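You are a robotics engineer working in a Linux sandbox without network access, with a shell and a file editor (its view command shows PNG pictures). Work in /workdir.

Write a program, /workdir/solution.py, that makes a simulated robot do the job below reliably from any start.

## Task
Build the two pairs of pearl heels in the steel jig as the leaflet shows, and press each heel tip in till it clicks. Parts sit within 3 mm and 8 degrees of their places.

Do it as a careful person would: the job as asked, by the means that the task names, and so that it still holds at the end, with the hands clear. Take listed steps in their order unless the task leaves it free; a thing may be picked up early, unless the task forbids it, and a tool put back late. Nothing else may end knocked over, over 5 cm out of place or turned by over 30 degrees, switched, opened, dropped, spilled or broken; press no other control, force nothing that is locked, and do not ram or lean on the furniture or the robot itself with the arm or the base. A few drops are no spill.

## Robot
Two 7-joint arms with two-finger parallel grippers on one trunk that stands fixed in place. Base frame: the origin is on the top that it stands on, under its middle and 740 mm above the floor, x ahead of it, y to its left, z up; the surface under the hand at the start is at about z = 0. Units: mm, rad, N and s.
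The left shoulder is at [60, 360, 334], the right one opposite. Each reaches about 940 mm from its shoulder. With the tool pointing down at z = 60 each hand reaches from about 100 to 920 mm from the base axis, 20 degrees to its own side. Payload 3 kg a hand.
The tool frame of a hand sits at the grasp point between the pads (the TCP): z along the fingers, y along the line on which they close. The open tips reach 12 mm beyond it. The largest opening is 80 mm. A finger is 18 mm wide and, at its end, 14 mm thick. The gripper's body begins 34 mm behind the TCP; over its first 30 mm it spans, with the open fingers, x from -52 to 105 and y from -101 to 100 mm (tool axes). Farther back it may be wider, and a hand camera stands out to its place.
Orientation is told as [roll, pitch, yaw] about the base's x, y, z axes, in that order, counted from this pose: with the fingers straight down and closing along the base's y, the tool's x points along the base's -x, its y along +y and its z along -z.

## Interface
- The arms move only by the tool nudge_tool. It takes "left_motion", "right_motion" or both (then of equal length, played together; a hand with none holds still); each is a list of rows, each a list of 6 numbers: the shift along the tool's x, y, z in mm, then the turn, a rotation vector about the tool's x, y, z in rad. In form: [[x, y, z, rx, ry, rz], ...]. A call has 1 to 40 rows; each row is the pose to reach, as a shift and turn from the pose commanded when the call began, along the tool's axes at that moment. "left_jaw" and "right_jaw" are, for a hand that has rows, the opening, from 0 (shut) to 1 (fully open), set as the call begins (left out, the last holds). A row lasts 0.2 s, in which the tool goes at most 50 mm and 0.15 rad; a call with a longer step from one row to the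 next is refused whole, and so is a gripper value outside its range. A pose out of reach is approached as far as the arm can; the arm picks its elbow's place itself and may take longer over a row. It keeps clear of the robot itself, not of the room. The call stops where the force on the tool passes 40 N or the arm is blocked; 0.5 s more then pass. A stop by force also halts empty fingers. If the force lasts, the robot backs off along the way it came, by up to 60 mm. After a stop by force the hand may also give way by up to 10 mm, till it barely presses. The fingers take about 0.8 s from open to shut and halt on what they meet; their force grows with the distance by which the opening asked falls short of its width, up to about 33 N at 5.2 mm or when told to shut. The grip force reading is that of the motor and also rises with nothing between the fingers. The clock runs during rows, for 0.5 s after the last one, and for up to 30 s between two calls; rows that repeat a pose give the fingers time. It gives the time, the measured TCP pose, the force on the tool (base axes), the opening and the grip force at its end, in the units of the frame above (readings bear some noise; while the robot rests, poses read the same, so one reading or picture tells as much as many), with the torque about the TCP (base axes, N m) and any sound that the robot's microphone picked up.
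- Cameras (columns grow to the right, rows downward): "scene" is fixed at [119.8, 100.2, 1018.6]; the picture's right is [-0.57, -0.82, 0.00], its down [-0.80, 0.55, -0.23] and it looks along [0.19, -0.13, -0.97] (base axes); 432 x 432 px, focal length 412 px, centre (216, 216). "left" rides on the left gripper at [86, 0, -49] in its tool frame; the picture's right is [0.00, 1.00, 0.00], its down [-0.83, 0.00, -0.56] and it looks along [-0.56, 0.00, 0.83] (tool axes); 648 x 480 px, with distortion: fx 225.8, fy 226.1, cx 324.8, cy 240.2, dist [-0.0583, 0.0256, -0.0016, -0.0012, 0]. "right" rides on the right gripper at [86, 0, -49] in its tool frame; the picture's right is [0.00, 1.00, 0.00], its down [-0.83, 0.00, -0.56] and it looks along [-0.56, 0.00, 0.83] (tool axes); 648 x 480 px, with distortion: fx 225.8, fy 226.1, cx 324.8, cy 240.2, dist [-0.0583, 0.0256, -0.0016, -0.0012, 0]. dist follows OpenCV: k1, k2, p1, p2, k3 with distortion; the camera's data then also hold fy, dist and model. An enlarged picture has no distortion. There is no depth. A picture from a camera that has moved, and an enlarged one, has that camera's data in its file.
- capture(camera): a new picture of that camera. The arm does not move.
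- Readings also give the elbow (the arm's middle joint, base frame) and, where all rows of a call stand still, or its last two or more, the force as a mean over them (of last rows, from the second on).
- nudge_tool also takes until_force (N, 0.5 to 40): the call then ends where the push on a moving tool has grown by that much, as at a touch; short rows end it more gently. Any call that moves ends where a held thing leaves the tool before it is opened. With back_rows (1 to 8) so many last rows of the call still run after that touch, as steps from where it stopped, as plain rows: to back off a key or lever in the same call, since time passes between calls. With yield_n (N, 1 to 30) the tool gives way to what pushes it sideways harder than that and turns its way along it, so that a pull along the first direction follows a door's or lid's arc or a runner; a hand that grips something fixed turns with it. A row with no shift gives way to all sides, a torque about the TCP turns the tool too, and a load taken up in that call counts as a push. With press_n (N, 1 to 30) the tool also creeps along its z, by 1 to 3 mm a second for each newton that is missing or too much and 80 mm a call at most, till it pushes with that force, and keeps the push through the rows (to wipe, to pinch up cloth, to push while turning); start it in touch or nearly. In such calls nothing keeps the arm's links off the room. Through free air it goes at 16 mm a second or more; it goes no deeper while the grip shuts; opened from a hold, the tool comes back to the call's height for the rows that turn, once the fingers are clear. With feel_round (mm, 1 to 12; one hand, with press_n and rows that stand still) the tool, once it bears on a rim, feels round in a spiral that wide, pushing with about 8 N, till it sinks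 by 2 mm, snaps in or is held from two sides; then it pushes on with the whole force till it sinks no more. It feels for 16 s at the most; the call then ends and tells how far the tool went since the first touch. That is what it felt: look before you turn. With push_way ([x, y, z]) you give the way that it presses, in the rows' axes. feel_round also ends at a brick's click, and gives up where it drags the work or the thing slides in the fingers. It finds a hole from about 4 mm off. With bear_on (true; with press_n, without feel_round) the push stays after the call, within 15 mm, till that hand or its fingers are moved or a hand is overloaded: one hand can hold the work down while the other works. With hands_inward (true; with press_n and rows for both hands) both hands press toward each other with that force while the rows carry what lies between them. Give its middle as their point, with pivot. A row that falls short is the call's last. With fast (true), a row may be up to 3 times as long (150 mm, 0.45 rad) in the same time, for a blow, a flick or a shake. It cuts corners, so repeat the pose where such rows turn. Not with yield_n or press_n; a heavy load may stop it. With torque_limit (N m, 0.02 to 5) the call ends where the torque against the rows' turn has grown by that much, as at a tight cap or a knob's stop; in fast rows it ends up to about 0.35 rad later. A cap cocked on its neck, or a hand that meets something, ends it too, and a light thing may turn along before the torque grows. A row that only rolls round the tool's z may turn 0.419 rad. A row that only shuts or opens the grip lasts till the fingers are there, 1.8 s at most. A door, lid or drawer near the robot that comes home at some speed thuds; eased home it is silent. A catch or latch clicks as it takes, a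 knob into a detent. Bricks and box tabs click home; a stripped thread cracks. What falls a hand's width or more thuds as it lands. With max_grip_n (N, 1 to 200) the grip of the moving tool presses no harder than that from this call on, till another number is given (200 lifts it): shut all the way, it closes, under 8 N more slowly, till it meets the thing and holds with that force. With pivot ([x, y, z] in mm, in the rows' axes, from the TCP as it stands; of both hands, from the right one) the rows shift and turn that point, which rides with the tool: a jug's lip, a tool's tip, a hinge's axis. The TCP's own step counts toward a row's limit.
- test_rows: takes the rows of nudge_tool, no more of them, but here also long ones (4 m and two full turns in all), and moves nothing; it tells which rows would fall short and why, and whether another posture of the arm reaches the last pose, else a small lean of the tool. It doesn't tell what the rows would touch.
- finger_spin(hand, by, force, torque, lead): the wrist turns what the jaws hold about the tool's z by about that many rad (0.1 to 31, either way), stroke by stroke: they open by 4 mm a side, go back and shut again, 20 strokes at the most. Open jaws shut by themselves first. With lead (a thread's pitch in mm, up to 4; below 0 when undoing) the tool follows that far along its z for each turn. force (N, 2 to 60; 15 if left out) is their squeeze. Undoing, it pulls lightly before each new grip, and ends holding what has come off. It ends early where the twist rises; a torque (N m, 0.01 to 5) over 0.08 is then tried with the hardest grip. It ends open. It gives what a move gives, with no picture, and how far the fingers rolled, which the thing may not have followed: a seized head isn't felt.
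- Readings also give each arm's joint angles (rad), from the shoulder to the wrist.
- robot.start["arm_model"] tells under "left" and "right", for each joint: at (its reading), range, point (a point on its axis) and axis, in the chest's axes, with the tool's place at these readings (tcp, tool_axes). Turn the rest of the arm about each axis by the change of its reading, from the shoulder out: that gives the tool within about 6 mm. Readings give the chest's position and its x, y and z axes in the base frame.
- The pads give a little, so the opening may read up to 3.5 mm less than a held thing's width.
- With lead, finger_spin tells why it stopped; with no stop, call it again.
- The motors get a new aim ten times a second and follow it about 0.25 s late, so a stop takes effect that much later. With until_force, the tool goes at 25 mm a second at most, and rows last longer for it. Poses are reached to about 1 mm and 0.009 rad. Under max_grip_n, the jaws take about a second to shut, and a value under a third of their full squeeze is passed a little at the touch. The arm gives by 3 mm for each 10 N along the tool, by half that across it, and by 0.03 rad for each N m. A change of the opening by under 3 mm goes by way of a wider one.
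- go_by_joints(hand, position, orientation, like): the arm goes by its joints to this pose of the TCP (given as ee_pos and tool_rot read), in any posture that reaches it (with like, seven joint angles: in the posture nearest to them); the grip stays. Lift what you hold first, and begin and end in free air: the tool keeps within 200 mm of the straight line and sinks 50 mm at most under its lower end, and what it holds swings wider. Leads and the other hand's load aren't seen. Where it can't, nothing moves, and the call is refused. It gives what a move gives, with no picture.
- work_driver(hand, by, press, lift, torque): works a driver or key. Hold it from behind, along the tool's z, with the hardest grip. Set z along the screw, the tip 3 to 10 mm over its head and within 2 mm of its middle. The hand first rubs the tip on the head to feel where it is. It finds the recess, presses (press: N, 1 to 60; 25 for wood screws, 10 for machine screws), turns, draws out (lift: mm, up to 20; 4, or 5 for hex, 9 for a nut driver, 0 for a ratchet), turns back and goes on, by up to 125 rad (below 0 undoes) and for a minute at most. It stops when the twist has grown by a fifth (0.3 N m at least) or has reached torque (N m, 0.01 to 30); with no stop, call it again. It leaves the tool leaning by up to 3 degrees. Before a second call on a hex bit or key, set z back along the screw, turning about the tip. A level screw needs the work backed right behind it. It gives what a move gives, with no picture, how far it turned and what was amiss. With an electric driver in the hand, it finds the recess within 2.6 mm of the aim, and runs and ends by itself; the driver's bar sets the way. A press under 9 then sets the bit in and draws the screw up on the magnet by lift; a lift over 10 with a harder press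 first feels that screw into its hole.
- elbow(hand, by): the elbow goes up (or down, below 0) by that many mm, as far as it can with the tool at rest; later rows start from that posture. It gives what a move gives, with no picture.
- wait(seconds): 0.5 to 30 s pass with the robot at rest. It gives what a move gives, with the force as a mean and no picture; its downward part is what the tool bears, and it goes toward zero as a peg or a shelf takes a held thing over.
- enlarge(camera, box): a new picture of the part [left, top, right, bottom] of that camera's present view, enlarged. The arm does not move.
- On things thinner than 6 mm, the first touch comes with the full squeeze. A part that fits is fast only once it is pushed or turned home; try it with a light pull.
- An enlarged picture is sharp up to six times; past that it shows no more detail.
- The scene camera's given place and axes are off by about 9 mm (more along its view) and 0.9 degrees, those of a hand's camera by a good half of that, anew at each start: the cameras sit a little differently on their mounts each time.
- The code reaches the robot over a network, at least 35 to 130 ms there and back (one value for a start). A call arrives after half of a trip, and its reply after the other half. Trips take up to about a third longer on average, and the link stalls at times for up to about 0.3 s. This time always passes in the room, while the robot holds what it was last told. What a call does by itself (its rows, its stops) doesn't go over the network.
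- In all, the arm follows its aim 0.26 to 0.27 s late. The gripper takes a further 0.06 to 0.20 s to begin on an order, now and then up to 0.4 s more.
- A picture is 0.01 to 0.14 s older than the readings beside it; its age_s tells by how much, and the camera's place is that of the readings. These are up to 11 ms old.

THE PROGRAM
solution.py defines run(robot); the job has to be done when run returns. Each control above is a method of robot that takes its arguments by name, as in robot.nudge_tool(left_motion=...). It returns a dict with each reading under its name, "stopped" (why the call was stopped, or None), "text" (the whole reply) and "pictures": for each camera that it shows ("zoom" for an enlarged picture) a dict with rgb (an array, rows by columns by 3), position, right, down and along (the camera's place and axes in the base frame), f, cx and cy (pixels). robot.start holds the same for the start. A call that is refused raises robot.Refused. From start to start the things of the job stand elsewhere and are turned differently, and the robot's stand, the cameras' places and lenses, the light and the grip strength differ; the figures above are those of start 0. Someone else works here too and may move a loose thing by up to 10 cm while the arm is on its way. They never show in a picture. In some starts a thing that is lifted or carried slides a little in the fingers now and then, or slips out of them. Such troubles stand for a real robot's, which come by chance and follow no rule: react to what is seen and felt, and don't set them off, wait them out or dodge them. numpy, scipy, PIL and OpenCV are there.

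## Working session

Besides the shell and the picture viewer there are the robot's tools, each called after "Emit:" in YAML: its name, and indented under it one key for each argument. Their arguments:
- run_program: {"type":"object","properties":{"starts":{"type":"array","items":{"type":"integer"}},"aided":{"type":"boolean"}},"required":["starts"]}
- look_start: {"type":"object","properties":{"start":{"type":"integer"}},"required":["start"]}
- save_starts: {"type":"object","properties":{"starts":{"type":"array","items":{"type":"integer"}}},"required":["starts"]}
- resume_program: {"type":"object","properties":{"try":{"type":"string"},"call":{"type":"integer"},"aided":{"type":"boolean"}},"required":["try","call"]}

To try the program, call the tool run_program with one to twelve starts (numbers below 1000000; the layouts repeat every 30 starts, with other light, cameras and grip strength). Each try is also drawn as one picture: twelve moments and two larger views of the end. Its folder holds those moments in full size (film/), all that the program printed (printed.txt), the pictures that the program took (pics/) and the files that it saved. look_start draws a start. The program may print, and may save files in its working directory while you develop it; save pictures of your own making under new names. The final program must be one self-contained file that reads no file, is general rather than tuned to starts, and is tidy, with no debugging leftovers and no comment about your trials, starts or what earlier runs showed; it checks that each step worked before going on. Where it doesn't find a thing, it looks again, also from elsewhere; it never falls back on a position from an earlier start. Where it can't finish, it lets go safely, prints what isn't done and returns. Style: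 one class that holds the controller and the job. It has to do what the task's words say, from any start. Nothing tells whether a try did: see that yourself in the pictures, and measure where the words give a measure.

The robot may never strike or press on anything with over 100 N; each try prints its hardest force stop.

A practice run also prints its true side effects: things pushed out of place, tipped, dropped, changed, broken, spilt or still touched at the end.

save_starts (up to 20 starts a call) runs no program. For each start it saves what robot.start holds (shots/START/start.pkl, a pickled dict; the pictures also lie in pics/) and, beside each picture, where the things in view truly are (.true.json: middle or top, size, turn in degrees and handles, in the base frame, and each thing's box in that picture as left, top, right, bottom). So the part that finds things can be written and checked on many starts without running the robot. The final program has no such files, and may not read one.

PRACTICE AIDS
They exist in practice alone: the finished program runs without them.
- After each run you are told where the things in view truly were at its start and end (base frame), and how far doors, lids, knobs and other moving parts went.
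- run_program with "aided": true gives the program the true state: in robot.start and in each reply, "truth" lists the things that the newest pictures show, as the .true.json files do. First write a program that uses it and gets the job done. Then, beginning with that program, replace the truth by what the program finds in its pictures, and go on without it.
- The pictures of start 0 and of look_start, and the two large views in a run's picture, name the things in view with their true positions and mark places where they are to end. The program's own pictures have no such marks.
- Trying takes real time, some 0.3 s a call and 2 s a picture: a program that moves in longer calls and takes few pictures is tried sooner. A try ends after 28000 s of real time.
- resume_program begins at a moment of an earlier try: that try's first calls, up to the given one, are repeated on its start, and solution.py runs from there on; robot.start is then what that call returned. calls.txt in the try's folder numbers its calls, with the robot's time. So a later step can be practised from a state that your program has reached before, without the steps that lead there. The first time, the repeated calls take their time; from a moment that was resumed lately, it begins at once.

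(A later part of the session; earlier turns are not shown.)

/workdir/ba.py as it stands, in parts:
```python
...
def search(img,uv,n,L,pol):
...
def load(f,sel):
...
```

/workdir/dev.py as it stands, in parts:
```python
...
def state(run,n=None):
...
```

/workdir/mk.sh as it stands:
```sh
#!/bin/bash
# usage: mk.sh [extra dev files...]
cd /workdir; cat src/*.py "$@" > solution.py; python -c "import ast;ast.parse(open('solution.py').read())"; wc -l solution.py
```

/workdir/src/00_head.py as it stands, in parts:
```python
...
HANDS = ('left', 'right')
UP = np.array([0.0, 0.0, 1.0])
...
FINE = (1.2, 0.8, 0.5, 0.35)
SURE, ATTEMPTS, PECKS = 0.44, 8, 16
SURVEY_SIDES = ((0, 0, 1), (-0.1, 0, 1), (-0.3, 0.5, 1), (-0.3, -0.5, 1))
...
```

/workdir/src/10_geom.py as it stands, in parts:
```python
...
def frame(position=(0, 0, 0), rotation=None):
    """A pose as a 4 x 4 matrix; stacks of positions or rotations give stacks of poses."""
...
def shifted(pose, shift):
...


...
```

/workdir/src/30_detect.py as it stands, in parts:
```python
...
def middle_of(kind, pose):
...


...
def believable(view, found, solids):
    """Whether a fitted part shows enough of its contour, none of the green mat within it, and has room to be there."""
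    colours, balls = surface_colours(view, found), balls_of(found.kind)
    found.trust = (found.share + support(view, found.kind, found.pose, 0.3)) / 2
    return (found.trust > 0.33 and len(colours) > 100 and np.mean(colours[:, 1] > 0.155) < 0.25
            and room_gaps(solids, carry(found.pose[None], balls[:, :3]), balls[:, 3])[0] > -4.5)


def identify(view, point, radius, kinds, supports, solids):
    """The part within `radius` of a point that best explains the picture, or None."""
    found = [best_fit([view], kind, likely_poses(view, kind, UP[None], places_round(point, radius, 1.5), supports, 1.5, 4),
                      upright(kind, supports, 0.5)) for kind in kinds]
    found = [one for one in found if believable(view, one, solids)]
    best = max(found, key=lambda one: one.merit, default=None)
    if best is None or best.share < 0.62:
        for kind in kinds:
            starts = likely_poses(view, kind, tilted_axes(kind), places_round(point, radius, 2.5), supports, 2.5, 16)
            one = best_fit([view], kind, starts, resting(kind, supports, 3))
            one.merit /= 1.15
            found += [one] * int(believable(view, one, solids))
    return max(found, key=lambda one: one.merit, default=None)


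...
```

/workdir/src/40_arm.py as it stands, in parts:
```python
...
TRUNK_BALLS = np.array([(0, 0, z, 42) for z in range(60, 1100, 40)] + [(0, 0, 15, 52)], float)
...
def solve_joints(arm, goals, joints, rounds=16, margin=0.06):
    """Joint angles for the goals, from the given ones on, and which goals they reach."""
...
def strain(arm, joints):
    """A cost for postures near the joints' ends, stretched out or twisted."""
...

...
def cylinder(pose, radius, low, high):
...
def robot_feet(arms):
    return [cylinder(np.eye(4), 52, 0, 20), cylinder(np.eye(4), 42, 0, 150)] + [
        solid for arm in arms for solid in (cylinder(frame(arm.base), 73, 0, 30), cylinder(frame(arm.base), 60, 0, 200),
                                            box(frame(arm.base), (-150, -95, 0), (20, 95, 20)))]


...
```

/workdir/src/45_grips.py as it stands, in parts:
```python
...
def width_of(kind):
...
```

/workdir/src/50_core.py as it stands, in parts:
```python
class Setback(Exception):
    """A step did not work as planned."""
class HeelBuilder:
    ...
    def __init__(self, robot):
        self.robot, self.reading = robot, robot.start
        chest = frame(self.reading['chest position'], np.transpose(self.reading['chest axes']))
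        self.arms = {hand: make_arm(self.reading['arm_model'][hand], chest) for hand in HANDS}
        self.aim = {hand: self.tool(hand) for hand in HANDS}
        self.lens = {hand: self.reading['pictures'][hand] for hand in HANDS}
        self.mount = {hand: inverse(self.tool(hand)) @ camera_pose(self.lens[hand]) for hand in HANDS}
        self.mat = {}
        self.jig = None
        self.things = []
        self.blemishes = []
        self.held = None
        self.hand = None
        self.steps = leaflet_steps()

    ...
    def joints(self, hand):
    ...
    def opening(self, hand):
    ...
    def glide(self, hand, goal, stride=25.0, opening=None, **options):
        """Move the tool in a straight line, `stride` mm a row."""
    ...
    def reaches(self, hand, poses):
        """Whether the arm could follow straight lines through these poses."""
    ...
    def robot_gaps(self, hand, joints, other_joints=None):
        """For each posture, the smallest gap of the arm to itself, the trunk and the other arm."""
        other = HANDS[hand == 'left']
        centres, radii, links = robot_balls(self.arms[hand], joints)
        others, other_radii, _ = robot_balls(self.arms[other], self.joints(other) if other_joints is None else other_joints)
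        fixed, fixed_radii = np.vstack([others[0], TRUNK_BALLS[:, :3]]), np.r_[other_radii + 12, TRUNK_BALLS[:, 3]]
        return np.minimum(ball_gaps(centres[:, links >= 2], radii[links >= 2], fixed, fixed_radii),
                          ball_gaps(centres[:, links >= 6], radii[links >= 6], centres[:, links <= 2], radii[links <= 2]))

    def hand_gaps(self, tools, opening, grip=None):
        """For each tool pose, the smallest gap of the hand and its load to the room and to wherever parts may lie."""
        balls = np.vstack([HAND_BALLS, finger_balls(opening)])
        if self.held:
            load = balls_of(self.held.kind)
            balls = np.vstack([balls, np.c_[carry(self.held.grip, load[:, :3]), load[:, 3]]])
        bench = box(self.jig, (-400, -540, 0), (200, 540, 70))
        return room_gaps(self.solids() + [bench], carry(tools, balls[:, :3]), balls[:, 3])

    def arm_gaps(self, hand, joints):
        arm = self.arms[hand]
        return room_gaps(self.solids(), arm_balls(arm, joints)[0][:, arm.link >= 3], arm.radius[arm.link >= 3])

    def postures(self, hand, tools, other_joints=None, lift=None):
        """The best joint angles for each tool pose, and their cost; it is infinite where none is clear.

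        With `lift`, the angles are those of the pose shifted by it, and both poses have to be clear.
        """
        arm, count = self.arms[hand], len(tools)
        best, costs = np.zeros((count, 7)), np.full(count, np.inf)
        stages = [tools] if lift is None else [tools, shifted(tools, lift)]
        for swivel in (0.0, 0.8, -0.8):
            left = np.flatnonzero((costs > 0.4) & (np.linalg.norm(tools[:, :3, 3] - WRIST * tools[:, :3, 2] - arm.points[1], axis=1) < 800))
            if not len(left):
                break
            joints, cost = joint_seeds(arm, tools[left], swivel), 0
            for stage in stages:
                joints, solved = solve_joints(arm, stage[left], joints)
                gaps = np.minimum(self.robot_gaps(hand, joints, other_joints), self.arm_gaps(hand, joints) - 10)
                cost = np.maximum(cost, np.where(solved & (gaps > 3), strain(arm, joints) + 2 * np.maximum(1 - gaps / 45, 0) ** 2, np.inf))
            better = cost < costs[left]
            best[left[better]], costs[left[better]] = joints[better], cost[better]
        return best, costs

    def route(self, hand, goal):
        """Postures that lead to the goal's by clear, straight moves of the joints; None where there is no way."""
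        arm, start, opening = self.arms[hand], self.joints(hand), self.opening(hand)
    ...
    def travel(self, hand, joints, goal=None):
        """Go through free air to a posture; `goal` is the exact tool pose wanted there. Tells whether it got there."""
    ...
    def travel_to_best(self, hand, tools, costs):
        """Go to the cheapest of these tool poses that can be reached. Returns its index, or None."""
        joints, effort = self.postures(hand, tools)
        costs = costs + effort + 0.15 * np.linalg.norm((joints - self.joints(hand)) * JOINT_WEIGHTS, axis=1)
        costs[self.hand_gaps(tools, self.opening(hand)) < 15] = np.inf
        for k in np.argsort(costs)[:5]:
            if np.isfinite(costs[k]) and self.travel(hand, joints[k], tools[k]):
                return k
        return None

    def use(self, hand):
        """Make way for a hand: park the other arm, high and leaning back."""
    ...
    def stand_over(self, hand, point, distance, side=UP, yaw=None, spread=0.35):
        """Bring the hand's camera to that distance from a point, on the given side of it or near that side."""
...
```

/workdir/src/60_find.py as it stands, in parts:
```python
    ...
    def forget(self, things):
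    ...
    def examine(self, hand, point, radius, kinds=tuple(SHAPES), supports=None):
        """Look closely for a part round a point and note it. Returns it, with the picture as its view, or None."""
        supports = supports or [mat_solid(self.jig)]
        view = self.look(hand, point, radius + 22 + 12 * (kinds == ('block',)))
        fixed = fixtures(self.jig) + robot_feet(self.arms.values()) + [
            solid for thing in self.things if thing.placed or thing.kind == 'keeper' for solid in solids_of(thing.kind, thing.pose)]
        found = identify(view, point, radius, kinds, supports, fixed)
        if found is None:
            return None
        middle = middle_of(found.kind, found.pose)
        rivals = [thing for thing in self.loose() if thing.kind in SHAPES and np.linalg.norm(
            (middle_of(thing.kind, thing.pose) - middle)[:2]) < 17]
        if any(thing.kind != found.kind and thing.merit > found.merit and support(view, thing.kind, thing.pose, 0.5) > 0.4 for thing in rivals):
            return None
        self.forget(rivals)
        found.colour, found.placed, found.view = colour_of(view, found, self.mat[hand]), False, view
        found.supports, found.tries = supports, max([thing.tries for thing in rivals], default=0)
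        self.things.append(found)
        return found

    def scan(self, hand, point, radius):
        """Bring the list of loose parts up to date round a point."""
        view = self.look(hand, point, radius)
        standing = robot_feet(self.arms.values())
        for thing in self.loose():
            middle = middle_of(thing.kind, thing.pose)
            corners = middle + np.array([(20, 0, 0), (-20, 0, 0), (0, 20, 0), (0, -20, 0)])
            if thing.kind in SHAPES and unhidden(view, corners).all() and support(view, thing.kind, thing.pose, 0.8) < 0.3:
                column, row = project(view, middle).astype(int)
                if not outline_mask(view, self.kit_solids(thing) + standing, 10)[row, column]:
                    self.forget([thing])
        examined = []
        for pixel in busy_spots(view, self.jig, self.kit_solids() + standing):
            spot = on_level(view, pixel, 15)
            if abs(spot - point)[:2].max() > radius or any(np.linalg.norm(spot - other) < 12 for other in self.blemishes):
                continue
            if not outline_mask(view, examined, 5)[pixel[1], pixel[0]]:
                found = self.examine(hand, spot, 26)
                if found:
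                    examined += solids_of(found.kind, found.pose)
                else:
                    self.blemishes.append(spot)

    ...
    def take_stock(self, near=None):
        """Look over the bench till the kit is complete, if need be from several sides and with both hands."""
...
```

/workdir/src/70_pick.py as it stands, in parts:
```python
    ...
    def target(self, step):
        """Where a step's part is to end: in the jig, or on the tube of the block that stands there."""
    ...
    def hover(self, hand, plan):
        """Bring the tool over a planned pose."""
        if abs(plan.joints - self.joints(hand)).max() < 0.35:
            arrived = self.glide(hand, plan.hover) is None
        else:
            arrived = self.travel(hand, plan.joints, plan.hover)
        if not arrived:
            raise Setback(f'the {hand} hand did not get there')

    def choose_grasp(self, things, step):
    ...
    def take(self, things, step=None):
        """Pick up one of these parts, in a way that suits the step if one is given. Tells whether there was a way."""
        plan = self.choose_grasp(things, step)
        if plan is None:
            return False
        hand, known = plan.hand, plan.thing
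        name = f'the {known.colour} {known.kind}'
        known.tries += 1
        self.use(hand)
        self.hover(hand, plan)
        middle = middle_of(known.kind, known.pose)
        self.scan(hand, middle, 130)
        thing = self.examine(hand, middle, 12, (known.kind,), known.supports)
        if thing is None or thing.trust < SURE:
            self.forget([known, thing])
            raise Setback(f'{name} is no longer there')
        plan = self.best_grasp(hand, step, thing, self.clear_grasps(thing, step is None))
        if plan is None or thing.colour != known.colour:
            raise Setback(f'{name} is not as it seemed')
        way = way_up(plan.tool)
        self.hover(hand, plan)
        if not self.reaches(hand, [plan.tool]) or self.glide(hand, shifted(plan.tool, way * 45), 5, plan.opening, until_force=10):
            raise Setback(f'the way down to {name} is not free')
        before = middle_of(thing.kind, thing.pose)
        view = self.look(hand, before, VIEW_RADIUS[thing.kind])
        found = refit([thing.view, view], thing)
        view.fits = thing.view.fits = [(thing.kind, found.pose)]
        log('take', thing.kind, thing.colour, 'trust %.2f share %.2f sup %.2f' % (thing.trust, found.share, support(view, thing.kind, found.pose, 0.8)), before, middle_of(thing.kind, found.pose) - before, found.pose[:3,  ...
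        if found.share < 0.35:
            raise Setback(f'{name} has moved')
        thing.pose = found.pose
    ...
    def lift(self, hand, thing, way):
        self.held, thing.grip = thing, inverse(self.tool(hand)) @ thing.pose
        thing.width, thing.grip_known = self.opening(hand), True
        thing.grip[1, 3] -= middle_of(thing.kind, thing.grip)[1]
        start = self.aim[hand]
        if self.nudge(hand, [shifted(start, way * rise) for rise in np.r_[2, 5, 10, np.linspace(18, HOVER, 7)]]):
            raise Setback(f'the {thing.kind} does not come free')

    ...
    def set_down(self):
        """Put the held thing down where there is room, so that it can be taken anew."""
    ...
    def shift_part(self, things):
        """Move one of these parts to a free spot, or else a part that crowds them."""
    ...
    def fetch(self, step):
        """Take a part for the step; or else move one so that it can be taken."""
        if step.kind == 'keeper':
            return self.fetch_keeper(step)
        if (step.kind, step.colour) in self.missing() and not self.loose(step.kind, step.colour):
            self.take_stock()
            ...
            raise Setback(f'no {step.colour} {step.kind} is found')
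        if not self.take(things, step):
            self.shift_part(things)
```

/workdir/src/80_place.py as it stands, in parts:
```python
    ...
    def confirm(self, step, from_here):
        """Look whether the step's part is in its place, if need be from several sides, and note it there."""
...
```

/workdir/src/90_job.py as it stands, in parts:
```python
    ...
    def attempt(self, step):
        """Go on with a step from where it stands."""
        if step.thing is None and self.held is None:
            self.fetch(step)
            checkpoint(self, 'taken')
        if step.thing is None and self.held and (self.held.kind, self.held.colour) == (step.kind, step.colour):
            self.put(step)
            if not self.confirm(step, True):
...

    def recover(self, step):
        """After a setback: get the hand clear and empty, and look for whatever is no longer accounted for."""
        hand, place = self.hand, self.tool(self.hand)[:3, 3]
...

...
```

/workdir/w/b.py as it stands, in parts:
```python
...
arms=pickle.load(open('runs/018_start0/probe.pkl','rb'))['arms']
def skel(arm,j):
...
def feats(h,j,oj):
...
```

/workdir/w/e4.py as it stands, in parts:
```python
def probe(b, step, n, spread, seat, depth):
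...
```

```bash
cd /workdir && export OMP_NUM_THREADS=1 OPENBLAS_NUM_THREADS=1; cat > w/a.py <<'E'
exec(open('w/b.py').read().split("if __name__")[0])
K=['trunk-up','trunk-fore','ocol-fore','ocol-wrist','oup-wrist','ocol-neck','ocol-hand','ocol-bar','ocol-cam']
K2=['trunk-fore','trunk-neck','trunk-bar','col-wrist','col-neck','col-hand','col-bar','col-cam']
for own,KK in ((False,K),(True,K2)):
  print(KK)
  for o,res,c,a,b,r,h in sorted(rows,key=lambda x:x[1]):
    if o==own and ('body' in res or res=='refused'):
        if res=='refused': j=r['j']; 
        else:
            sh=float(re.search(r'short by ([\d.]+)',r['text']).group(1))
            j=solve_joints(arms[h],shifted(r['tool'],UP*sh)[None],r['at'][None])[0][0]
        f=feats(h,j,r['other']); S=skel(arms[h],j)
        print(h[0],res[-4:],[int(f[k]) for k in KK],'wz',int(S['wrist'][0][2]),j.round(1).tolist(), len(r['route']) if res=='refused' else '', round(abs(r['start']-r['j']).max(),1) if res=='refused' else '')
E
./py w/a.py
```

```text
['trunk-up', 'trunk-fore', 'ocol-fore', 'ocol-wrist', 'oup-wrist', 'ocol-neck', 'ocol-hand', 'ocol-bar', 'ocol-cam']
l ture [217, 211, 202, 188, 198, 186, 192, 129, 187] wz 319 [0.9, 1.1, 0.6, 1.1, -0.5, 1.9, -3.0]  
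r ture [219, 215, 220, 216, 221, 194, 168, 182, 103] wz 288 [1.0, 1.1, 0.5, 1.2, -0.2, 1.1, 1.2]  
r ture [269, 206, 261, 202, 202, 191, 185, 114, 225] wz 332 [0.7, 0.6, 0.7, 2.0, -0.2, 0.9, -2.1]  
r ture [211, 149, 293, 207, 207, 193, 183, 121, 235] wz 301 [1.2, 0.4, 0.2, 2.2, -0.5, 0.3, 0.8]  
r ture [212, 206, 194, 194, 205, 202, 185, 119, 217] wz 266 [1.0, 1.1, 0.5, 1.2, 0.4, 0.5, -1.4]  
l ture [293, 196, 255, 255, 274, 206, 136, 181, 117] wz 232 [0.6, 0.9, 0.9, 2.0, 1.0, 0.1, 1.0]  
l ture [286, 253, 229, 172, 173, 172, 172, 142, 112] wz 310 [0.6, 1.0, 0.9, 1.6, -0.9, 1.0, -3.6]  
l ture [238, 211, 290, 240, 245, 208, 188, 133, 180] wz 239 [0.9, 0.7, 0.3, 2.0, -0.3, 0.0, -3.2]  
l ture [231, 217, 272, 260, 267, 208, 176, 132, 171] wz 312 [1.0, 0.7, 0.3, 1.7, 0.4, 1.3, 0.7]  
l ture [194, 117, 287, 230, 236, 203, 179, 186, 117] wz 272 [1.2, 0.4, 0.2, 2.3, 0.4, 0.3, 1.9]  
r ture [243, 226, 226, 203, 204, 185, 171, 123, 236] wz 330 [0.8, 0.9, 0.6, 1.5, -0.3, 1.1, -2.3]  
r ture [313, 139, 291, 281, 312, 207, 139, 179, 121] wz 189 [0.5, 1.1, 1.0, 2.2, 0.4, -0.4, 1.7]  
r ture [239, 172, 273, 192, 194, 192, 192, 174, 120] wz 305 [0.9, 0.5, 0.5, 2.1, -0.4, 0.6, -3.2]  
r ture [267, 242, 243, 234, 252, 186, 143, 150, 108] wz 230 [0.8, 1.0, 0.6, 1.7, -0.0, 0.5, 1.9]  
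l used [182, 173, 200, 173, 173, 173, 201, 208, 129] wz 346 [1.2, 0.8, 0.2, 1.4, -0.5, 1.0, 1.8] 3 4.7
l used [201, 190, 231, 226, 226, 182, 141, 141, 111] wz 363 [1.1, 0.7, 0.2, 1.4, 0.3, 1.3, 0.9] 1 0.9
l used [219, 190, 214, 168, 168, 168, 168, 166, 253] wz 348 [1.0, 0.7, 0.4, 1.7, -0.3, 0.9, -1.1] 1 0.3
l used [218, 195, 214, 181, 181, 179, 179, 167, 261] wz 359 [1.0, 0.7, 0.4, 1.6, -0.3, 0.9, -1.8] 1 3.3
l used [159, 154, 145, 143, 143, 154, 154, 102, 217] wz 358 [1.2, 1.1, 0.4, 0.9, -0.3, 1.2, -1.1] 2 2.3
l used [169, 168, 239, 239, 239, 181, 118, 143, 212] wz 347 [1.3, 0.9, -0.1, 1.2, 0.7, 1.6, -2.3] 2 1.9
l used [218, 194, 208, 167, 167, 167, 186, 152, 261] wz 360 [1.0, 0.7, 0.5, 1.6, -0.5, 1.2, -0.4] 1 2.2
r used [279, 156, 310, 269, 274, 198, 135, 159, 229] wz 233 [0.6, 0.7, 0.7, 2.3, -0.0, -0.4, -0.6] 2 2.7
l used [183, 128, 244, 231, 231, 182, 140, 144, 108] wz 346 [1.5, 0.4, -0.1, 2.0, 0.8, 0.8, 1.1] 1 1.4
l used [194, 179, 180, 159, 159, 158, 158, 158, 244] wz 349 [1.1, 0.8, 0.4, 1.4, -0.3, 1.0, -1.7] 3 1.6
['trunk-fore', 'trunk-neck', 'trunk-bar', 'col-wrist', 'col-neck', 'col-hand', 'col-bar', 'col-cam']
l body [421, 539, 511, 183, 183, 183, 180, 268] wz 317 [-2.3, -0.1, 1.1, 2.9, -2.8, -0.3, -0.6]  
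l body [271, 357, 293, 209, 210, 210, 200, 130] wz 257 [-0.0, 0.2, 0.9, 3.0, 1.8, -0.2, -1.2]  
l body [441, 539, 461, 241, 242, 242, 170, 225] wz 251 [-2.8, -0.4, 2.1, 2.9, -1.7, -0.4, 0.3]  
l body [118, 156, 100, 253, 287, 287, 276, 206] wz 255 [-0.1, -0.7, 1.9, 2.9, 1.6, 0.7, -1.3]  
r body [406, 520, 463, 181, 181, 181, 165, 262] wz 317 [-1.9, -0.1, 1.0, 2.9, -2.8, -0.3, -0.9]  
r body [555, 514, 474, 231, 228, 181, 200, 281] wz 272 [0.8, -1.0, -1.8, 3.0, -1.1, 1.2, -2.1]  
r body [263, 180, 100, 245, 284, 312, 320, 239] wz 284 [2.0, 0.1, -1.1, 2.9, -1.2, -0.2, 0.9]  
r body [562, 554, 483, 208, 197, 190, 120, 187] wz 236 [-1.9, 0.5, 0.9, 2.8, 2.4, -0.2, -1.2]  
r body [515, 550, 491, 232, 268, 243, 256, 176] wz 270 [-1.9, 0.3, 1.3, 2.9, -0.9, 0.6, 0.5]  
r body [360, 443, 389, 189, 189, 189, 188, 275] wz 318 [-1.3, -0.1, 1.2, 2.9, -2.8, -0.4, -0.3]  
r body [365, 289, 208, 235, 224, 175, 203, 132] wz 287 [1.9, -1.3, -1.7, 3.0, -1.2, 1.6, 1.0]  
r body [393, 497, 426, 191, 191, 191, 171, 271] wz 315 [-1.8, -0.1, 1.3, 2.8, -2.8, -0.3, -0.9]  
r body [177, 239, 191, 177, 177, 200, 184, 142] wz 338 [2.1, -0.3, -0.8, 3.0, 2.4, -0.2, -2.7]  
r body [341, 402, 374, 186, 186, 186, 149, 258] wz 317 [-1.1, -0.1, 1.1, 2.9, -2.8, -0.3, 0.2]  
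r body [567, 526, 470, 238, 226, 176, 208, 280] wz 250 [0.9, -1.1, -1.9, 2.9, -1.3, 1.3, -2.3]  
l body [216, 267, 206, 188, 188, 195, 191, 118] wz 277 [-1.7, -0.1, 2.8, 2.8, 2.8, -0.1, -2.9]  
r body [325, 347, 286, 158, 158, 158, 138, 237] wz 319 [-0.4, -0.2, 0.7, 3.0, -2.8, -0.3, 0.0]  
r body [525, 552, 527, 231, 193, 123, 167, 226] wz 244 [0.2, -1.1, -1.9, 2.9, -1.1, 1.4, -2.3]  
r body [464, 550, 492, 197, 197, 215, 173, 287] wz 324 [0.5, -0.4, -1.2, 2.9, 2.2, -0.2, 0.3]  
r body [330, 518, 525, 161, 161, 182, 162, 265] wz 372 [-1.9, -0.5, 0.6, 3.0, -2.7, -0.3, -0.0]  
l ture [363, 375, 314, 180, 180, 180, 126, 242] wz 318 [1.5, -0.1, -1.0, 2.9, 2.8, -0.3, -0.5]  
l ture [355, 444, 429, 188, 188, 188, 116, 232] wz 323 [-1.2, -0.1, 1.0, 2.9, -2.8, -0.4, 0.8]  
l ture [358, 446, 444, 176, 176, 176, 117, 234] wz 320 [-1.2, -0.1, 0.9, 2.9, -2.8, -0.4, 0.5]  
l ture [170, 234, 200, 188, 188, 188, 168, 118] wz 316 [-0.7, 0.1, 1.9, 2.9, 2.8, -0.3, -3.1]  
l ture [379, 405, 330, 206, 206, 206, 204, 122] wz 295 [-0.9, 0.2, 1.3, 2.8, 2.5, -0.3, -2.5]  
r ture [262, 257, 229, 204, 196, 196, 117, 216] wz 326 [-0.7, 0.8, 1.6, 2.8, 2.5, -0.5, -1.1]  
r ture [394, 507, 486, 159, 159, 185, 186, 117] wz 337 [-0.2, -0.2, -0.4, 3.0, 2.7, -0.1, -2.8]  
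l ture [228, 276, 197, 179, 179, 179, 170, 101] wz 319 [-1.1, 0.1, 2.2, 2.9, 2.8, -0.4, -2.4]  
l ture [359, 372, 313, 170, 170, 170, 115, 231] wz 324 [1.3, -0.2, -0.8, 2.9, 2.8, -0.4, -0.5]  
r ture [428, 532, 454, 193, 183, 178, 105, 216] wz 300 [-0.5, 0.0, -0.1, 2.9, 2.7, -0.5, -0.5]  
r ture [351, 422, 421, 177, 177, 177, 120, 237] wz 317 [-1.1, -0.1, 1.0, 2.9, -2.8, -0.3, 0.5]  
l used [148, 481, 456, 234, 196, 150, 133, 141] wz 340 [1.6, 1.3, -1.7, 3.0, 1.1, 2.0, -0.4] 3 2.5
l used [315, 241, 195, 233, 213, 164, 191, 267] wz 364 [2.1, -1.5, -1.4, 3.0, -1.1, 1.9, -2.4] 2 3.9
l used [489, 424, 340, 235, 184, 119, 151, 216] wz 350 [1.2, -1.4, -1.5, 3.0, -0.9, 2.0, -2.4] 1 1.9
l used [300, 403, 395, 186, 185, 185, 109, 222] wz 347 [2.3, 0.3, -2.3, 2.9, -2.7, -0.5, 0.7] 4 5.2
r used [418, 374, 327, 235, 199, 154, 135, 145] wz 356 [-1.6, 1.2, 1.7, 3.0, -1.1, 2.0, 0.4] 2 2.3
r used [327, 538, 502, 238, 189, 135, 137, 123] wz 350 [1.0, 1.4, -1.7, 3.0, 1.0, 2.1, -0.6] 3 2.6
r used [520, 436, 366, 230, 189, 122, 160, 221] wz 310 [1.0, -1.3, -1.6, 3.0, -0.9, 1.7, -2.1] 2 2.3
r used [360, 302, 275, 232, 259, 246, 191, 222] wz 370 [1.8, -1.3, -1.4, 3.0, -1.3, 1.6, -0.0] 2 1.9
r used [516, 462, 397, 190, 184, 184, 107, 209] wz 338 [-2.0, 0.9, 1.7, 2.9, 2.4, -0.5, -0.9] 1 0.7
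r used [453, 607, 597, 232, 244, 218, 232, 316] wz 364 [-0.2, -1.6, -1.4, 3.0, -1.2, 1.8, -2.1] 4 3.5
r used [206, 229, 202, 193, 193, 219, 175, 192] wz 363 [2.3, -0.7, -1.1, 3.0, 2.1, -0.3, -3.1] 2 3.1
r used [486, 532, 453, 176, 176, 185, 121, 170] wz 366 [-2.8, 0.7, 2.1, 3.0, 2.3, -0.5, -3.4] 4 4.0
r used [280, 322, 264, 152, 152, 152, 116, 105] wz 336 [1.5, -0.3, -0.6, 3.0, 2.8, -0.4, -1.9] 2 3.7
r used [396, 345, 318, 232, 195, 153, 127, 219] wz 357 [1.7, -1.4, -1.4, 3.0, -1.1, 2.1, -2.7] 3 2.7
r used [272, 211, 248, 234, 204, 157, 141, 147] wz 349 [2.2, -1.0, -1.4, 3.0, -1.0, 1.8, 0.3] 2 1.8
r used [398, 343, 305, 235, 192, 143, 132, 133] wz 345 [-1.4, 1.4, 1.7, 3.0, -1.1, 2.1, 0.5] 2 3.0
r used [429, 478, 425, 199, 199, 199, 120, 218] wz 332 [1.0, -0.2, -1.1, 2.8, 2.8, -0.4, -1.0] 2 3.3
r used [473, 428, 348, 233, 215, 174, 171, 142] wz 359 [1.3, -1.6, -1.5, 3.0, -1.2, 2.1, 0.5] 2 3.8
l used [233, 152, 187, 234, 271, 266, 192, 266] wz 372 [2.4, -1.2, -1.3, 3.0, -1.4, 1.5, -0.4] 2 3.5
l used [230, 145, 167, 233, 256, 237, 204, 314] wz 351 [2.4, -1.3, -1.4, 3.0, -1.3, 1.6, -2.9] 2 2.5
l used [221, 138, 152, 233, 259, 238, 216, 322] wz 353 [2.4, -1.1, -1.4, 3.0, -1.2, 1.4, -2.9] 1 0.8
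l used [534, 603, 525, 232, 253, 239, 187, 212] wz 380 [0.2, -1.6, -1.4, 3.0, -1.4, 1.9, 0.0] 3 2.2
r used [182, 529, 458, 232, 199, 133, 166, 116] wz 331 [-1.7, -1.2, 1.5, 3.0, 0.8, 1.6, -1.0] 4 3.3
r used [297, 225, 194, 232, 282, 282, 220, 245] wz 334 [2.1, -1.0, -1.4, 3.0, -1.3, 1.0, -0.1] 2 2.5
r used [461, 508, 427, 173, 173, 185, 131, 247] wz 354 [0.4, -0.4, -1.0, 2.9, 2.7, -0.3, -0.6] 3 2.7
r used [396, 527, 452, 168, 167, 167, 106, 223] wz 355 [-0.3, -0.3, -0.6, 2.9, 2.8, -0.5, -0.5] 2 1.9
r used [439, 484, 406, 178, 177, 177, 111, 160] wz 351 [0.6, -0.3, -0.8, 2.9, 2.6, -0.5, -3.6] 2 3.9
r used [244, 429, 453, 174, 174, 194, 167, 273] wz 378 [-1.1, -0.5, 0.8, 3.0, -2.5, -0.4, -0.2] 2 2.9
r used [330, 424, 371, 194, 193, 193, 118, 191] wz 339 [-1.0, -0.2, 0.9, 2.8, -2.8, -0.4, 1.3] 2 4.0
r used [295, 226, 175, 233, 223, 173, 205, 129] wz 341 [-1.0, 1.2, 1.7, 3.0, -1.0, 1.6, 0.7] 2 3.9
r used [339, 476, 443, 179, 179, 179, 106, 221] wz 336 [-1.5, -0.3, 0.9, 2.9, -2.6, -0.4, 0.6] 2 5.3
r used [497, 615, 549, 232, 255, 236, 203, 195] wz 349 [-0.0, -1.3, -1.5, 3.0, -1.4, 1.6, 0.2] 2 1.8
r used [507, 526, 446, 232, 268, 250, 211, 323] wz 380 [-2.4, 0.8, 2.1, 3.0, -1.0, 1.2, -3.2] 2 3.1
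r used [462, 547, 475, 185, 185, 194, 132, 248] wz 361 [0.2, -0.6, -1.1, 2.9, 2.4, -0.5, -0.3] 2 2.2
r used [446, 419, 337, 241, 219, 153, 183, 137] wz 347 [1.2, -0.6, -1.2, 2.9, -0.6, 1.4, 0.3] 1 2.3
r used [383, 321, 310, 232, 187, 147, 118, 140] wz 350 [1.8, -1.7, -1.5, 3.0, -1.2, 2.4, 0.5] 2 2.6
```

```bash
cd /workdir && export OMP_NUM_THREADS=1 OPENBLAS_NUM_THREADS=1; cat > w/a.py <<'E'
exec(open('w/b.py').read().split("if __name__")[0])
def table(name,x,bad,bins):
    print(name,' '.join('%g:%d/%d'%(lo,bad[(x>=lo)&(x<hi)].sum(),((x>=lo)&(x<hi)).sum()) for lo,hi in zip(bins,bins[1:])))
for own in (False,True):
    R=[x for x in rows if x[0]==own and x[1]!='noroute']
    bad=np.array([x[1]!='ok' for x in R]); G=np.array([np.minimum(x[3],x[4]) for x in R])
    B=[0,10,20,30,40,50,60,70,90,999]
    g=G[:,4] if own else G[:,0]
    table('col',g,bad,B); fine=g>50
    for k in (1,2,3): table('trunk%d'%k,G[fine,k],bad[fine],B)
    J=np.array([x[5]['j'] for x in R]); a=arms['left']
    st=strain(a,J); table('strain',st[fine],bad[fine],[0,.3,.6,1,1.5,2,3,99])
    table('j4',J[fine,3],bad[fine],[0,1,2,2.6,2.7,2.8,2.9,2.95,3.1])
    table('j3',abs(J[fine,2]),bad[fine],[0,.3,.6,1,1.3,1.6,3])
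    table('j2',J[fine,1],bad[fine],[-2,-1.2,-.9,-.6,-.3,0,.5,1,2])
    table('j5',abs(J[fine,4]),bad[fine],[0,.5,1,1.5,2,2.5,3])
    table('j6',J[fine,5],bad[fine],[-1,-.4,-.2,0,.3,1,2,3])
print([(x[3].round(),x[5]['start'].round(1),x[5]['j'].round(1)) for x in rows if x[1]=='noroute'][:6])
E
./py w/a.py
```

```text
col 0:0/0 10:4/6 20:13/19 30:3/17 40:3/24 50:0/9 60:1/9 70:0/38 90:0/55
trunk1 0:0/0 10:0/0 20:0/2 30:0/8 40:0/8 50:0/14 60:1/15 70:0/15 90:0/49
trunk2 0:0/7 10:0/4 20:0/3 30:0/8 40:0/9 50:0/7 60:0/5 70:0/20 90:1/46
trunk3 0:0/3 10:0/3 20:0/2 30:0/5 40:0/3 50:0/3 60:0/10 70:0/10 90:1/72
strain 0:1/99 0.3:0/6 0.6:0/2 1:0/2 1.5:0/2 2:0/0 3:0/0
j4 0:0/1 1:1/27 2:0/57 2.6:0/14 2.7:0/11 2.8:0/1 2.9:0/0 2.95:0/0
j3 0:0/58 0.3:1/31 0.6:0/15 1:0/5 1.3:0/2 1.6:0/0
j2 -2:0/0 -1.2:0/0 -0.9:0/0 -0.6:0/0 -0.3:0/14 0:0/65 0.5:1/31 1:0/1
j5 0:1/76 0.5:0/29 1:0/4 1.5:0/1 2:0/1 2.5:0/0
j6 -1:0/0 -0.4:0/3 -0.2:0/4 0:0/15 0.3:1/62 1:0/27 2:0/0
col 0:4/4 10:17/22 20:20/24 30:11/18 40:2/11 50:14/35 60:3/18 70:0/24 90:1/77
trunk1 0:0/0 10:0/0 20:0/2 30:1/2 40:0/0 50:0/4 60:0/5 70:0/15 90:17/126
trunk2 0:0/6 10:0/4 20:1/5 30:0/6 40:2/10 50:0/5 60:0/7 70:3/11 90:12/97
trunk3 0:0/1 10:0/2 20:0/2 30:5/10 40:1/4 50:1/9 60:0/7 70:0/20 90:11/99
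strain 0:0/29 0.3:0/15 0.6:0/20 1:0/33 1.5:11/44 2:7/13 3:0/0
j4 0:0/0 1:0/0 2:0/7 2.6:0/12 2.7:1/18 2.8:1/35 2.9:0/24 2.95:16/58
j3 0:0/73 0.3:1/5 0.6:0/15 1:3/38 1.3:12/13 1.6:2/10
j2 -2:8/9 -1.2:4/6 -0.9:1/20 -0.6:1/36 -0.3:2/62 0:0/15 0.5:2/3 1:0/3
j5 0:1/66 0.5:4/49 1:11/30 1.5:0/2 2:1/2 2.5:1/5
j6 -1:2/6 -0.4:0/1 -0.2:0/1 0:1/3 0.3:1/41 1:14/101 2:0/1
[(array([ 25.,  24.,  84., 304., 384.]), array([ 1.4, -0.2, -0.2,  3. , -1.5,  0.4, -0.9]), array([1.2, 0.9, 0.2, 1.2, 0.2, 1. , 1.6])), (array([566., 290., 456., 425.,  64.]), array([ 2. , -0.6, -1. ,  2.9, -0.6,  1.2,  0.3]), array([-2.5,  0.9,  2. ,  3. , -0.9,  1.2, -2.6])), (array([557., 280., 449., 398.,   8.]), array([ 1.4,  0.6, -1.2,  2.7,  0.9,  2.2, -1. ]), array([-2.7,  0.8,  1.8,  2.9,  2.5, -0.5, -0.8])), (array([149., 204.,  69.,  20., 190.]), array([ 0.9,  1. ,  0.6,  1.1, -0.5,  1.9, -3. ]), array([ 1.3, -0.1, -0. ,  2.8,  0. ,  0.5,  1.1])), (array([576., 300., 362., 353.,  12.]), array([ 0.3, -0.4, -0. ,  3. , -0. ,  1.1, -3.1]), array([-2.3,  0.9,  1.9,  3. ,  2.2, -0.5, -3.6])), (array([ 78., 142.,  26.,  36., 228.]), array([ 1.1,  1.1,  0.3,  1. ,  0.3,  1.2, -1.8]), array([ 0.8,  0.1,  0.6,  2.5, -0.2,  0.5, -1.3]))]
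```

```bash
cd /workdir && cat > w/ed.py <<'E'
import sys
def sub(f,a,b,n=1):
    p='/workdir/src/'+[x for x in __import__('os').listdir('/workdir/src') if x.startswith(f)][0]
    s=open(p).read(); assert s.count(a)==n,(f,a,s.count(a)); open(p,'w').write(s.replace(a,b))
E
cat > w/p.py <<'E'
from ed import sub
sub('30','''    return (found.trust > 0.33 and len(colours) > 100 and np.mean(colours[:, 1] > 0.155) < 0.25
''','''    return (found.trust > 0.33 and len(colours) > 100 and found.merit > 2.8 * width_of(found.kind) * found.share ** 2
            and np.mean(colours[:, 1] > 0.155) < 0.25 + 2 * max(found.trust - SURE, 0)
''')
sub('30','''            one.merit /= 1.15
            found += [one] * int(believable(view, one, solids))
''','''            found += [one] * int(believable(view, one, solids))
            one.merit /= 1.15
''')
sub('30','shows enough of its contour, none of the green mat within it, and has room to be there','shows enough of its contour, little green within it, and has room to be there')
sub('40','cylinder(np.eye(4), 42, 0, 150)]','cylinder(np.eye(4), 42, 0, 400)]')
sub('50','''        fixed, fixed_radii = np.vstack([others[0], TRUNK_BALLS[:, :3]]), np.r_[other_radii + 12, TRUNK_BALLS[:, 3]]
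''','''        fixed, fixed_radii = np.vstack([others[0], TRUNK_BALLS[:, :3]]), np.r_[other_radii + 15, TRUNK_BALLS[:, 3] - 8]
''')
sub('50','centres[:, links <= 2], radii[links <= 2]))','centres[:, links <= 2], radii[links <= 2] + 15))')
sub('50','2 * np.maximum(1 - gaps / 45, 0) ** 2, np.inf))','6 * np.maximum(1 - gaps / 40, 0) ** 2, np.inf))')
sub('50','''            best[left[better]], costs[left[better]] = joints[better], cost[better]
''','''            best[left[better]], costs[left[better]] = joints[better], cost[better]
        for pose in self.barred[hand]:
            alike = np.einsum('nij,ij->n', tools[:, :3, :3], pose[:3, :3]) > 1 + 2 * np.cos(0.4)
            costs += (np.linalg.norm(tools[:, :3, 3] - pose[:3, 3], axis=1) < 45) * (0.8 + 6 * alike)
''')
sub('50','''        self.blemishes = []
''','''        self.blemishes = []
        self.barred = {hand: [] for hand in HANDS}
''')
sub('50','''            if np.isfinite(costs[k]) and self.travel(hand, joints[k], tools[k]):
                return k
''','''            if np.isfinite(costs[k]):
                if self.travel(hand, joints[k], tools[k]):
                    return k
                self.barred[hand].append(tools[k])
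''')
sub('70','''        if abs(plan.joints - self.joints(hand)).max() < 0.35:
            arrived = self.glide(hand, plan.hover) is None
        else:
            arrived = self.travel(hand, plan.joints, plan.hover)
        if not arrived:
            raise Setback(f'the {hand} hand did not get there')
''','''        near = abs(plan.joints - self.joints(hand)).max() < 0.35 and self.reaches(hand, [plan.hover])
        arrived = self.glide(hand, plan.hover) is None if near else self.travel(hand, plan.joints, plan.hover)
        if not (arrived and self.reaches(hand, [plan.tool])):
            self.barred[hand].append(plan.tool)
            raise Setback(f'the {hand} hand does not get there that way')
''')
sub('70','''Bring the tool over a planned pose.''','''Bring the tool over a planned pose, and make sure that the arm can go down to it.''')
sub('70','''        if not self.reaches(hand, [plan.tool]) or self.glide(hand, shifted(plan.tool, way * 45), 5, plan.opening, until_force=10):
''','''        if self.glide(hand, shifted(plan.tool, way * 45), 5, plan.opening, until_force=10):
''')
sub('70','''        known.tries += 1
        self.use(hand)
        self.hover(hand, plan)
''','''        self.use(hand)
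        self.hover(hand, plan)
        known.tries += 1
''')
sub('70','''        thing.width, thing.grip_known = self.opening(hand), True
''','''        thing.width, thing.grip_known, thing.setbacks = self.opening(hand), True, 0
''')
sub('70','''        if not self.take(things, step):
            self.shift_part(things)
''','''        if not self.take(things, step) and not self.look_closer(things):
            self.shift_part(things)
''')
sub('60','''    def scan(self, hand, point, radius):''','''    def look_closer(self, things):
        """Measure from near by those of the parts that have been seen only from afar. Tells whether there were any."""
        distant = [thing for thing in things if thing.range > 240]
        for thing in distant:
            middle, thing.range = middle_of(thing.kind, thing.pose), 0
            if self.stand_over(self.hand, middle, 190, (0.3, 0, 1), spread=0.8):
                self.scan(self.hand, middle, 110)
                self.forget([] if self.examine(self.hand, middle, 12, (thing.kind,), thing.supports) else [thing])
        return bool(distant)

    def scan(self, hand, point, radius):''')
sub('60','''        found.supports, found.tries = supports, max([thing.tries for thing in rivals], default=0)
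''','''        found.supports, found.tries = supports, max([thing.tries for thing in rivals], default=0)
        found.range = np.linalg.norm(view.pose[:3, 3] - middle)
''')
sub('90','''        if step.thing is None and self.held is None:
''','''        if self.held and (self.held.kind, self.held.colour) != (step.kind, step.colour):
            self.set_down()
        if step.thing is None and self.held is None:
''')
sub('90','''        if step.thing is None and self.held and (self.held.kind, self.held.colour) == (step.kind, step.colour):
''','''        if self.held:
''')
sub('90','''        if self.held:
            self.set_down()
        elif lost and step.thing is None and np.linalg.norm((place - self.target(step)[:3, 3])[:2]) < 60:
            self.confirm(step, False)
        self.take_stock(place)
''','''        if self.held:
            self.held.setbacks += 1
            if self.held.setbacks > 1 or not self.held.grip_known:
                self.set_down()
            return
        if lost and step.thing is None and np.linalg.norm((place - self.target(step)[:3, 3])[:2]) < 60:
            self.confirm(step, False)
        self.take_stock(place)
''')
sub('90','get the hand clear and empty, and look for whatever is no longer accounted for','get the hand clear, put down what it holds badly, and look for whatever has gone astray')
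sub('00','0.44, 8, 16','0.44, 12, 16')
E
cd w && python p.py && cd .. && export OMP_NUM_THREADS=1 OPENBLAS_NUM_THREADS=1; cat > w/a.py <<'E'
from dev import *
import time
rows=pickle.load(open('w/probe.pkl','rb'))
b=state('017_start8'); b.barred={h:[] for h in HANDS}; b.things=[]; b.jig=frame((351,4,0))
n=0;res=[]
for o,r_,c,a,bb,r,h in rows:
    o=HANDS[h=='left']
    b.reading[f'{o}_joint angles']=r['other']; b.reading[f'{h}_joint angles']=r['start']; b.reading[f'{h}_width']=40
    g=b.robot_gaps(h,np.array([r['start'],r['j']]))
    if g.min()<12 or strain(b.arms[h],np.array([r['start'],r['j']])).max()>1.7: continue
    t=time.time(); legs=b.route(h,r['j']); res.append((legs is None,time.time()-t))
    if legs is None: print(h,g,r['start'],r['j'])
res=np.array(res); print(len(res),res[:,0].sum(),res[:,1].mean(),res[:,1].max())
E
./py w/a.py
```

```text
left [15.28 28.37] [ 0.94  1.03  0.64  1.12 -0.48  1.94 -3.  ] [ 1.28 -0.13 -0.    2.76  0.    0.51  1.08]
left [45.82 33.59] [ 1.12  1.05  0.28  1.01  0.29  1.2  -1.84] [ 0.8   0.15  0.62  2.52 -0.18  0.51 -1.28]
left [ 58.05 108.26] [0.97 0.96 0.47 0.92 0.08 1.32 0.12] [ 1.    0.21  0.2   2.3   0.31  0.74 -2.09]
left [91.88 29.33] [ 1.15 -0.26  0.    2.95 -0.01  0.46 -2.6 ] [ 1.01  1.19  0.59  0.78 -0.3   1.73 -2.59]
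right [33.24 25.04] [1.27 0.4  0.01 2.04 0.01 0.71 1.05] [ 1.26  0.38  0.06  2.16  0.06  0.35 -0.23]
right [25.13 40.98] [ 1.23  0.38  0.09  2.15  0.03  0.36 -0.21] [1.1  0.79 0.16 1.37 0.18 0.93 1.68]
right [67.16 19.67] [ 0.7   0.42  0.57  2.19  0.62  0.35 -1.53] [0.5  0.62 0.87 2.   0.03 0.9  1.2 ]
right [15.51 39.36] [ 1.63 -0.03 -0.29  2.75 -0.56  0.2   0.93] [ 1.29  0.28 -0.    2.22  0.    0.65  0.82]
right [26.99 29.13] [ 0.93  0.99  0.51  1.17 -0.19  1.07  1.61] [ 0.5   0.31  0.84  2.36 -0.04  0.73  0.95]
left [71.86 20.07] [0.9  0.3  0.42 2.29 0.6  0.75 0.96] [ 1.03  0.98  0.48  1.07 -0.41  1.44 -3.12]
left [60.42 65.67] [ 1.21 -0.15  0.1   2.77  0.36  0.7  -2.46] [0.79 0.86 0.55 1.55 0.57 0.65 1.42]
left [21.25 30.16] [0.98 0.76 0.35 1.57 0.39 0.77 1.51] [ 1.34 -0.12 -0.04  2.79 -0.23  0.71 -0.39]
left [13.18 43.1 ] [ 1.1   0.23  0.24  2.36 -0.56  0.41 -1.97] [1.01 0.76 0.34 1.56 0.38 0.63 1.78]
left [55.15 34.  ] [ 1.13  0.07  0.21  2.62  0.08  0.2  -0.18] [ 1.17  0.94  0.2   1.08 -0.44  1.22 -1.2 ]
left [17.27 59.1 ] [ 0.4  -0.58  1.23  2.97  1.01  0.66 -0.69] [ 1.28  0.04  0.    2.6  -0.    0.5   0.63]
right [40.36 83.41] [ 1.17 -0.33  0.07  2.94 -0.04  0.79 -0.15] [ 0.78  0.26  0.49  2.3   0.7   0.62 -1.96]
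right [23.16 92.02] [ 0.99  1.05  0.5   1.02 -0.19  1.13  1.69] [ 0.93 -0.14  0.    2.88  0.02  1.19 -3.13]
right [21.22 50.89] [ 0.94  1.21  0.65  0.96 -0.46  0.65 -3.52] [ 1.98 -0.33 -0.76  2.98 -0.52  0.47 -1.51]
264 18.0 0.1572531768769929 4.494019985198975
```

```bash
cd /workdir && cat > w/p.py <<'E'
from ed import sub
sub('40','''    """Raised, drawn back and opened variants of the postures between two."""
    vias = []
    for between in np.linspace(start, goal, 5):
        for back, unfold in ((0.15, 0), (0.35, 0), (0.7, 0), (0.5, -0.4), (0, 0.3), (0.2, 0.3), (0.3, 0.8), (0.9, 0.3)):
            raised = between - np.array([0, back, 0, unfold, 0, -back - unfold, 0])
''','''    """Raised, drawn back, opened and swung ahead variants of the postures between two."""
    vias = []
    for between in np.linspace(start, goal, 5):
        for back, unfold, ahead in ((0.15, 0, 0), (0.35, 0, 0), (0.7, 0, 0), (0.5, -0.4, 0), (0, 0.3, 0), (0.2, 0.3, 0),
                                    (0.3, 0.8, 0), (0.9, 0.3, 0), (0, 0, 0.25), (0.25, 0, 0.25), (0.6, 0, 0.6)):
            raised = between - np.array([ahead * np.sign(between[0] + between[2]), back, 0, unfold, 0, -back - unfold, 0])
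''')
E
cd w && python p.py && cd .. && export OMP_NUM_THREADS=1 OPENBLAS_NUM_THREADS=1; ./py w/a.py
```

```text
264 0.0 0.07048648505499869 1.6040551662445068
```

```bash
cd /workdir && cat > w/p.py <<'E'
from ed import sub
sub('50','''        return f'{hand} hand would fall short' not in self.robot.test_rows(**{f'{hand}_motion': self.rows(hand, np.array(poses))})
''','''        reply = self.robot.test_rows(**{f'{hand}_motion': self.rows(hand, np.array(poses))})
        return f'{hand} hand would fall short' not in reply['text']
''')
E
cd w && python p.py && cd .. && ./mk.sh w/spy.py w/e2.py
```

```text
2080 solution.py
```

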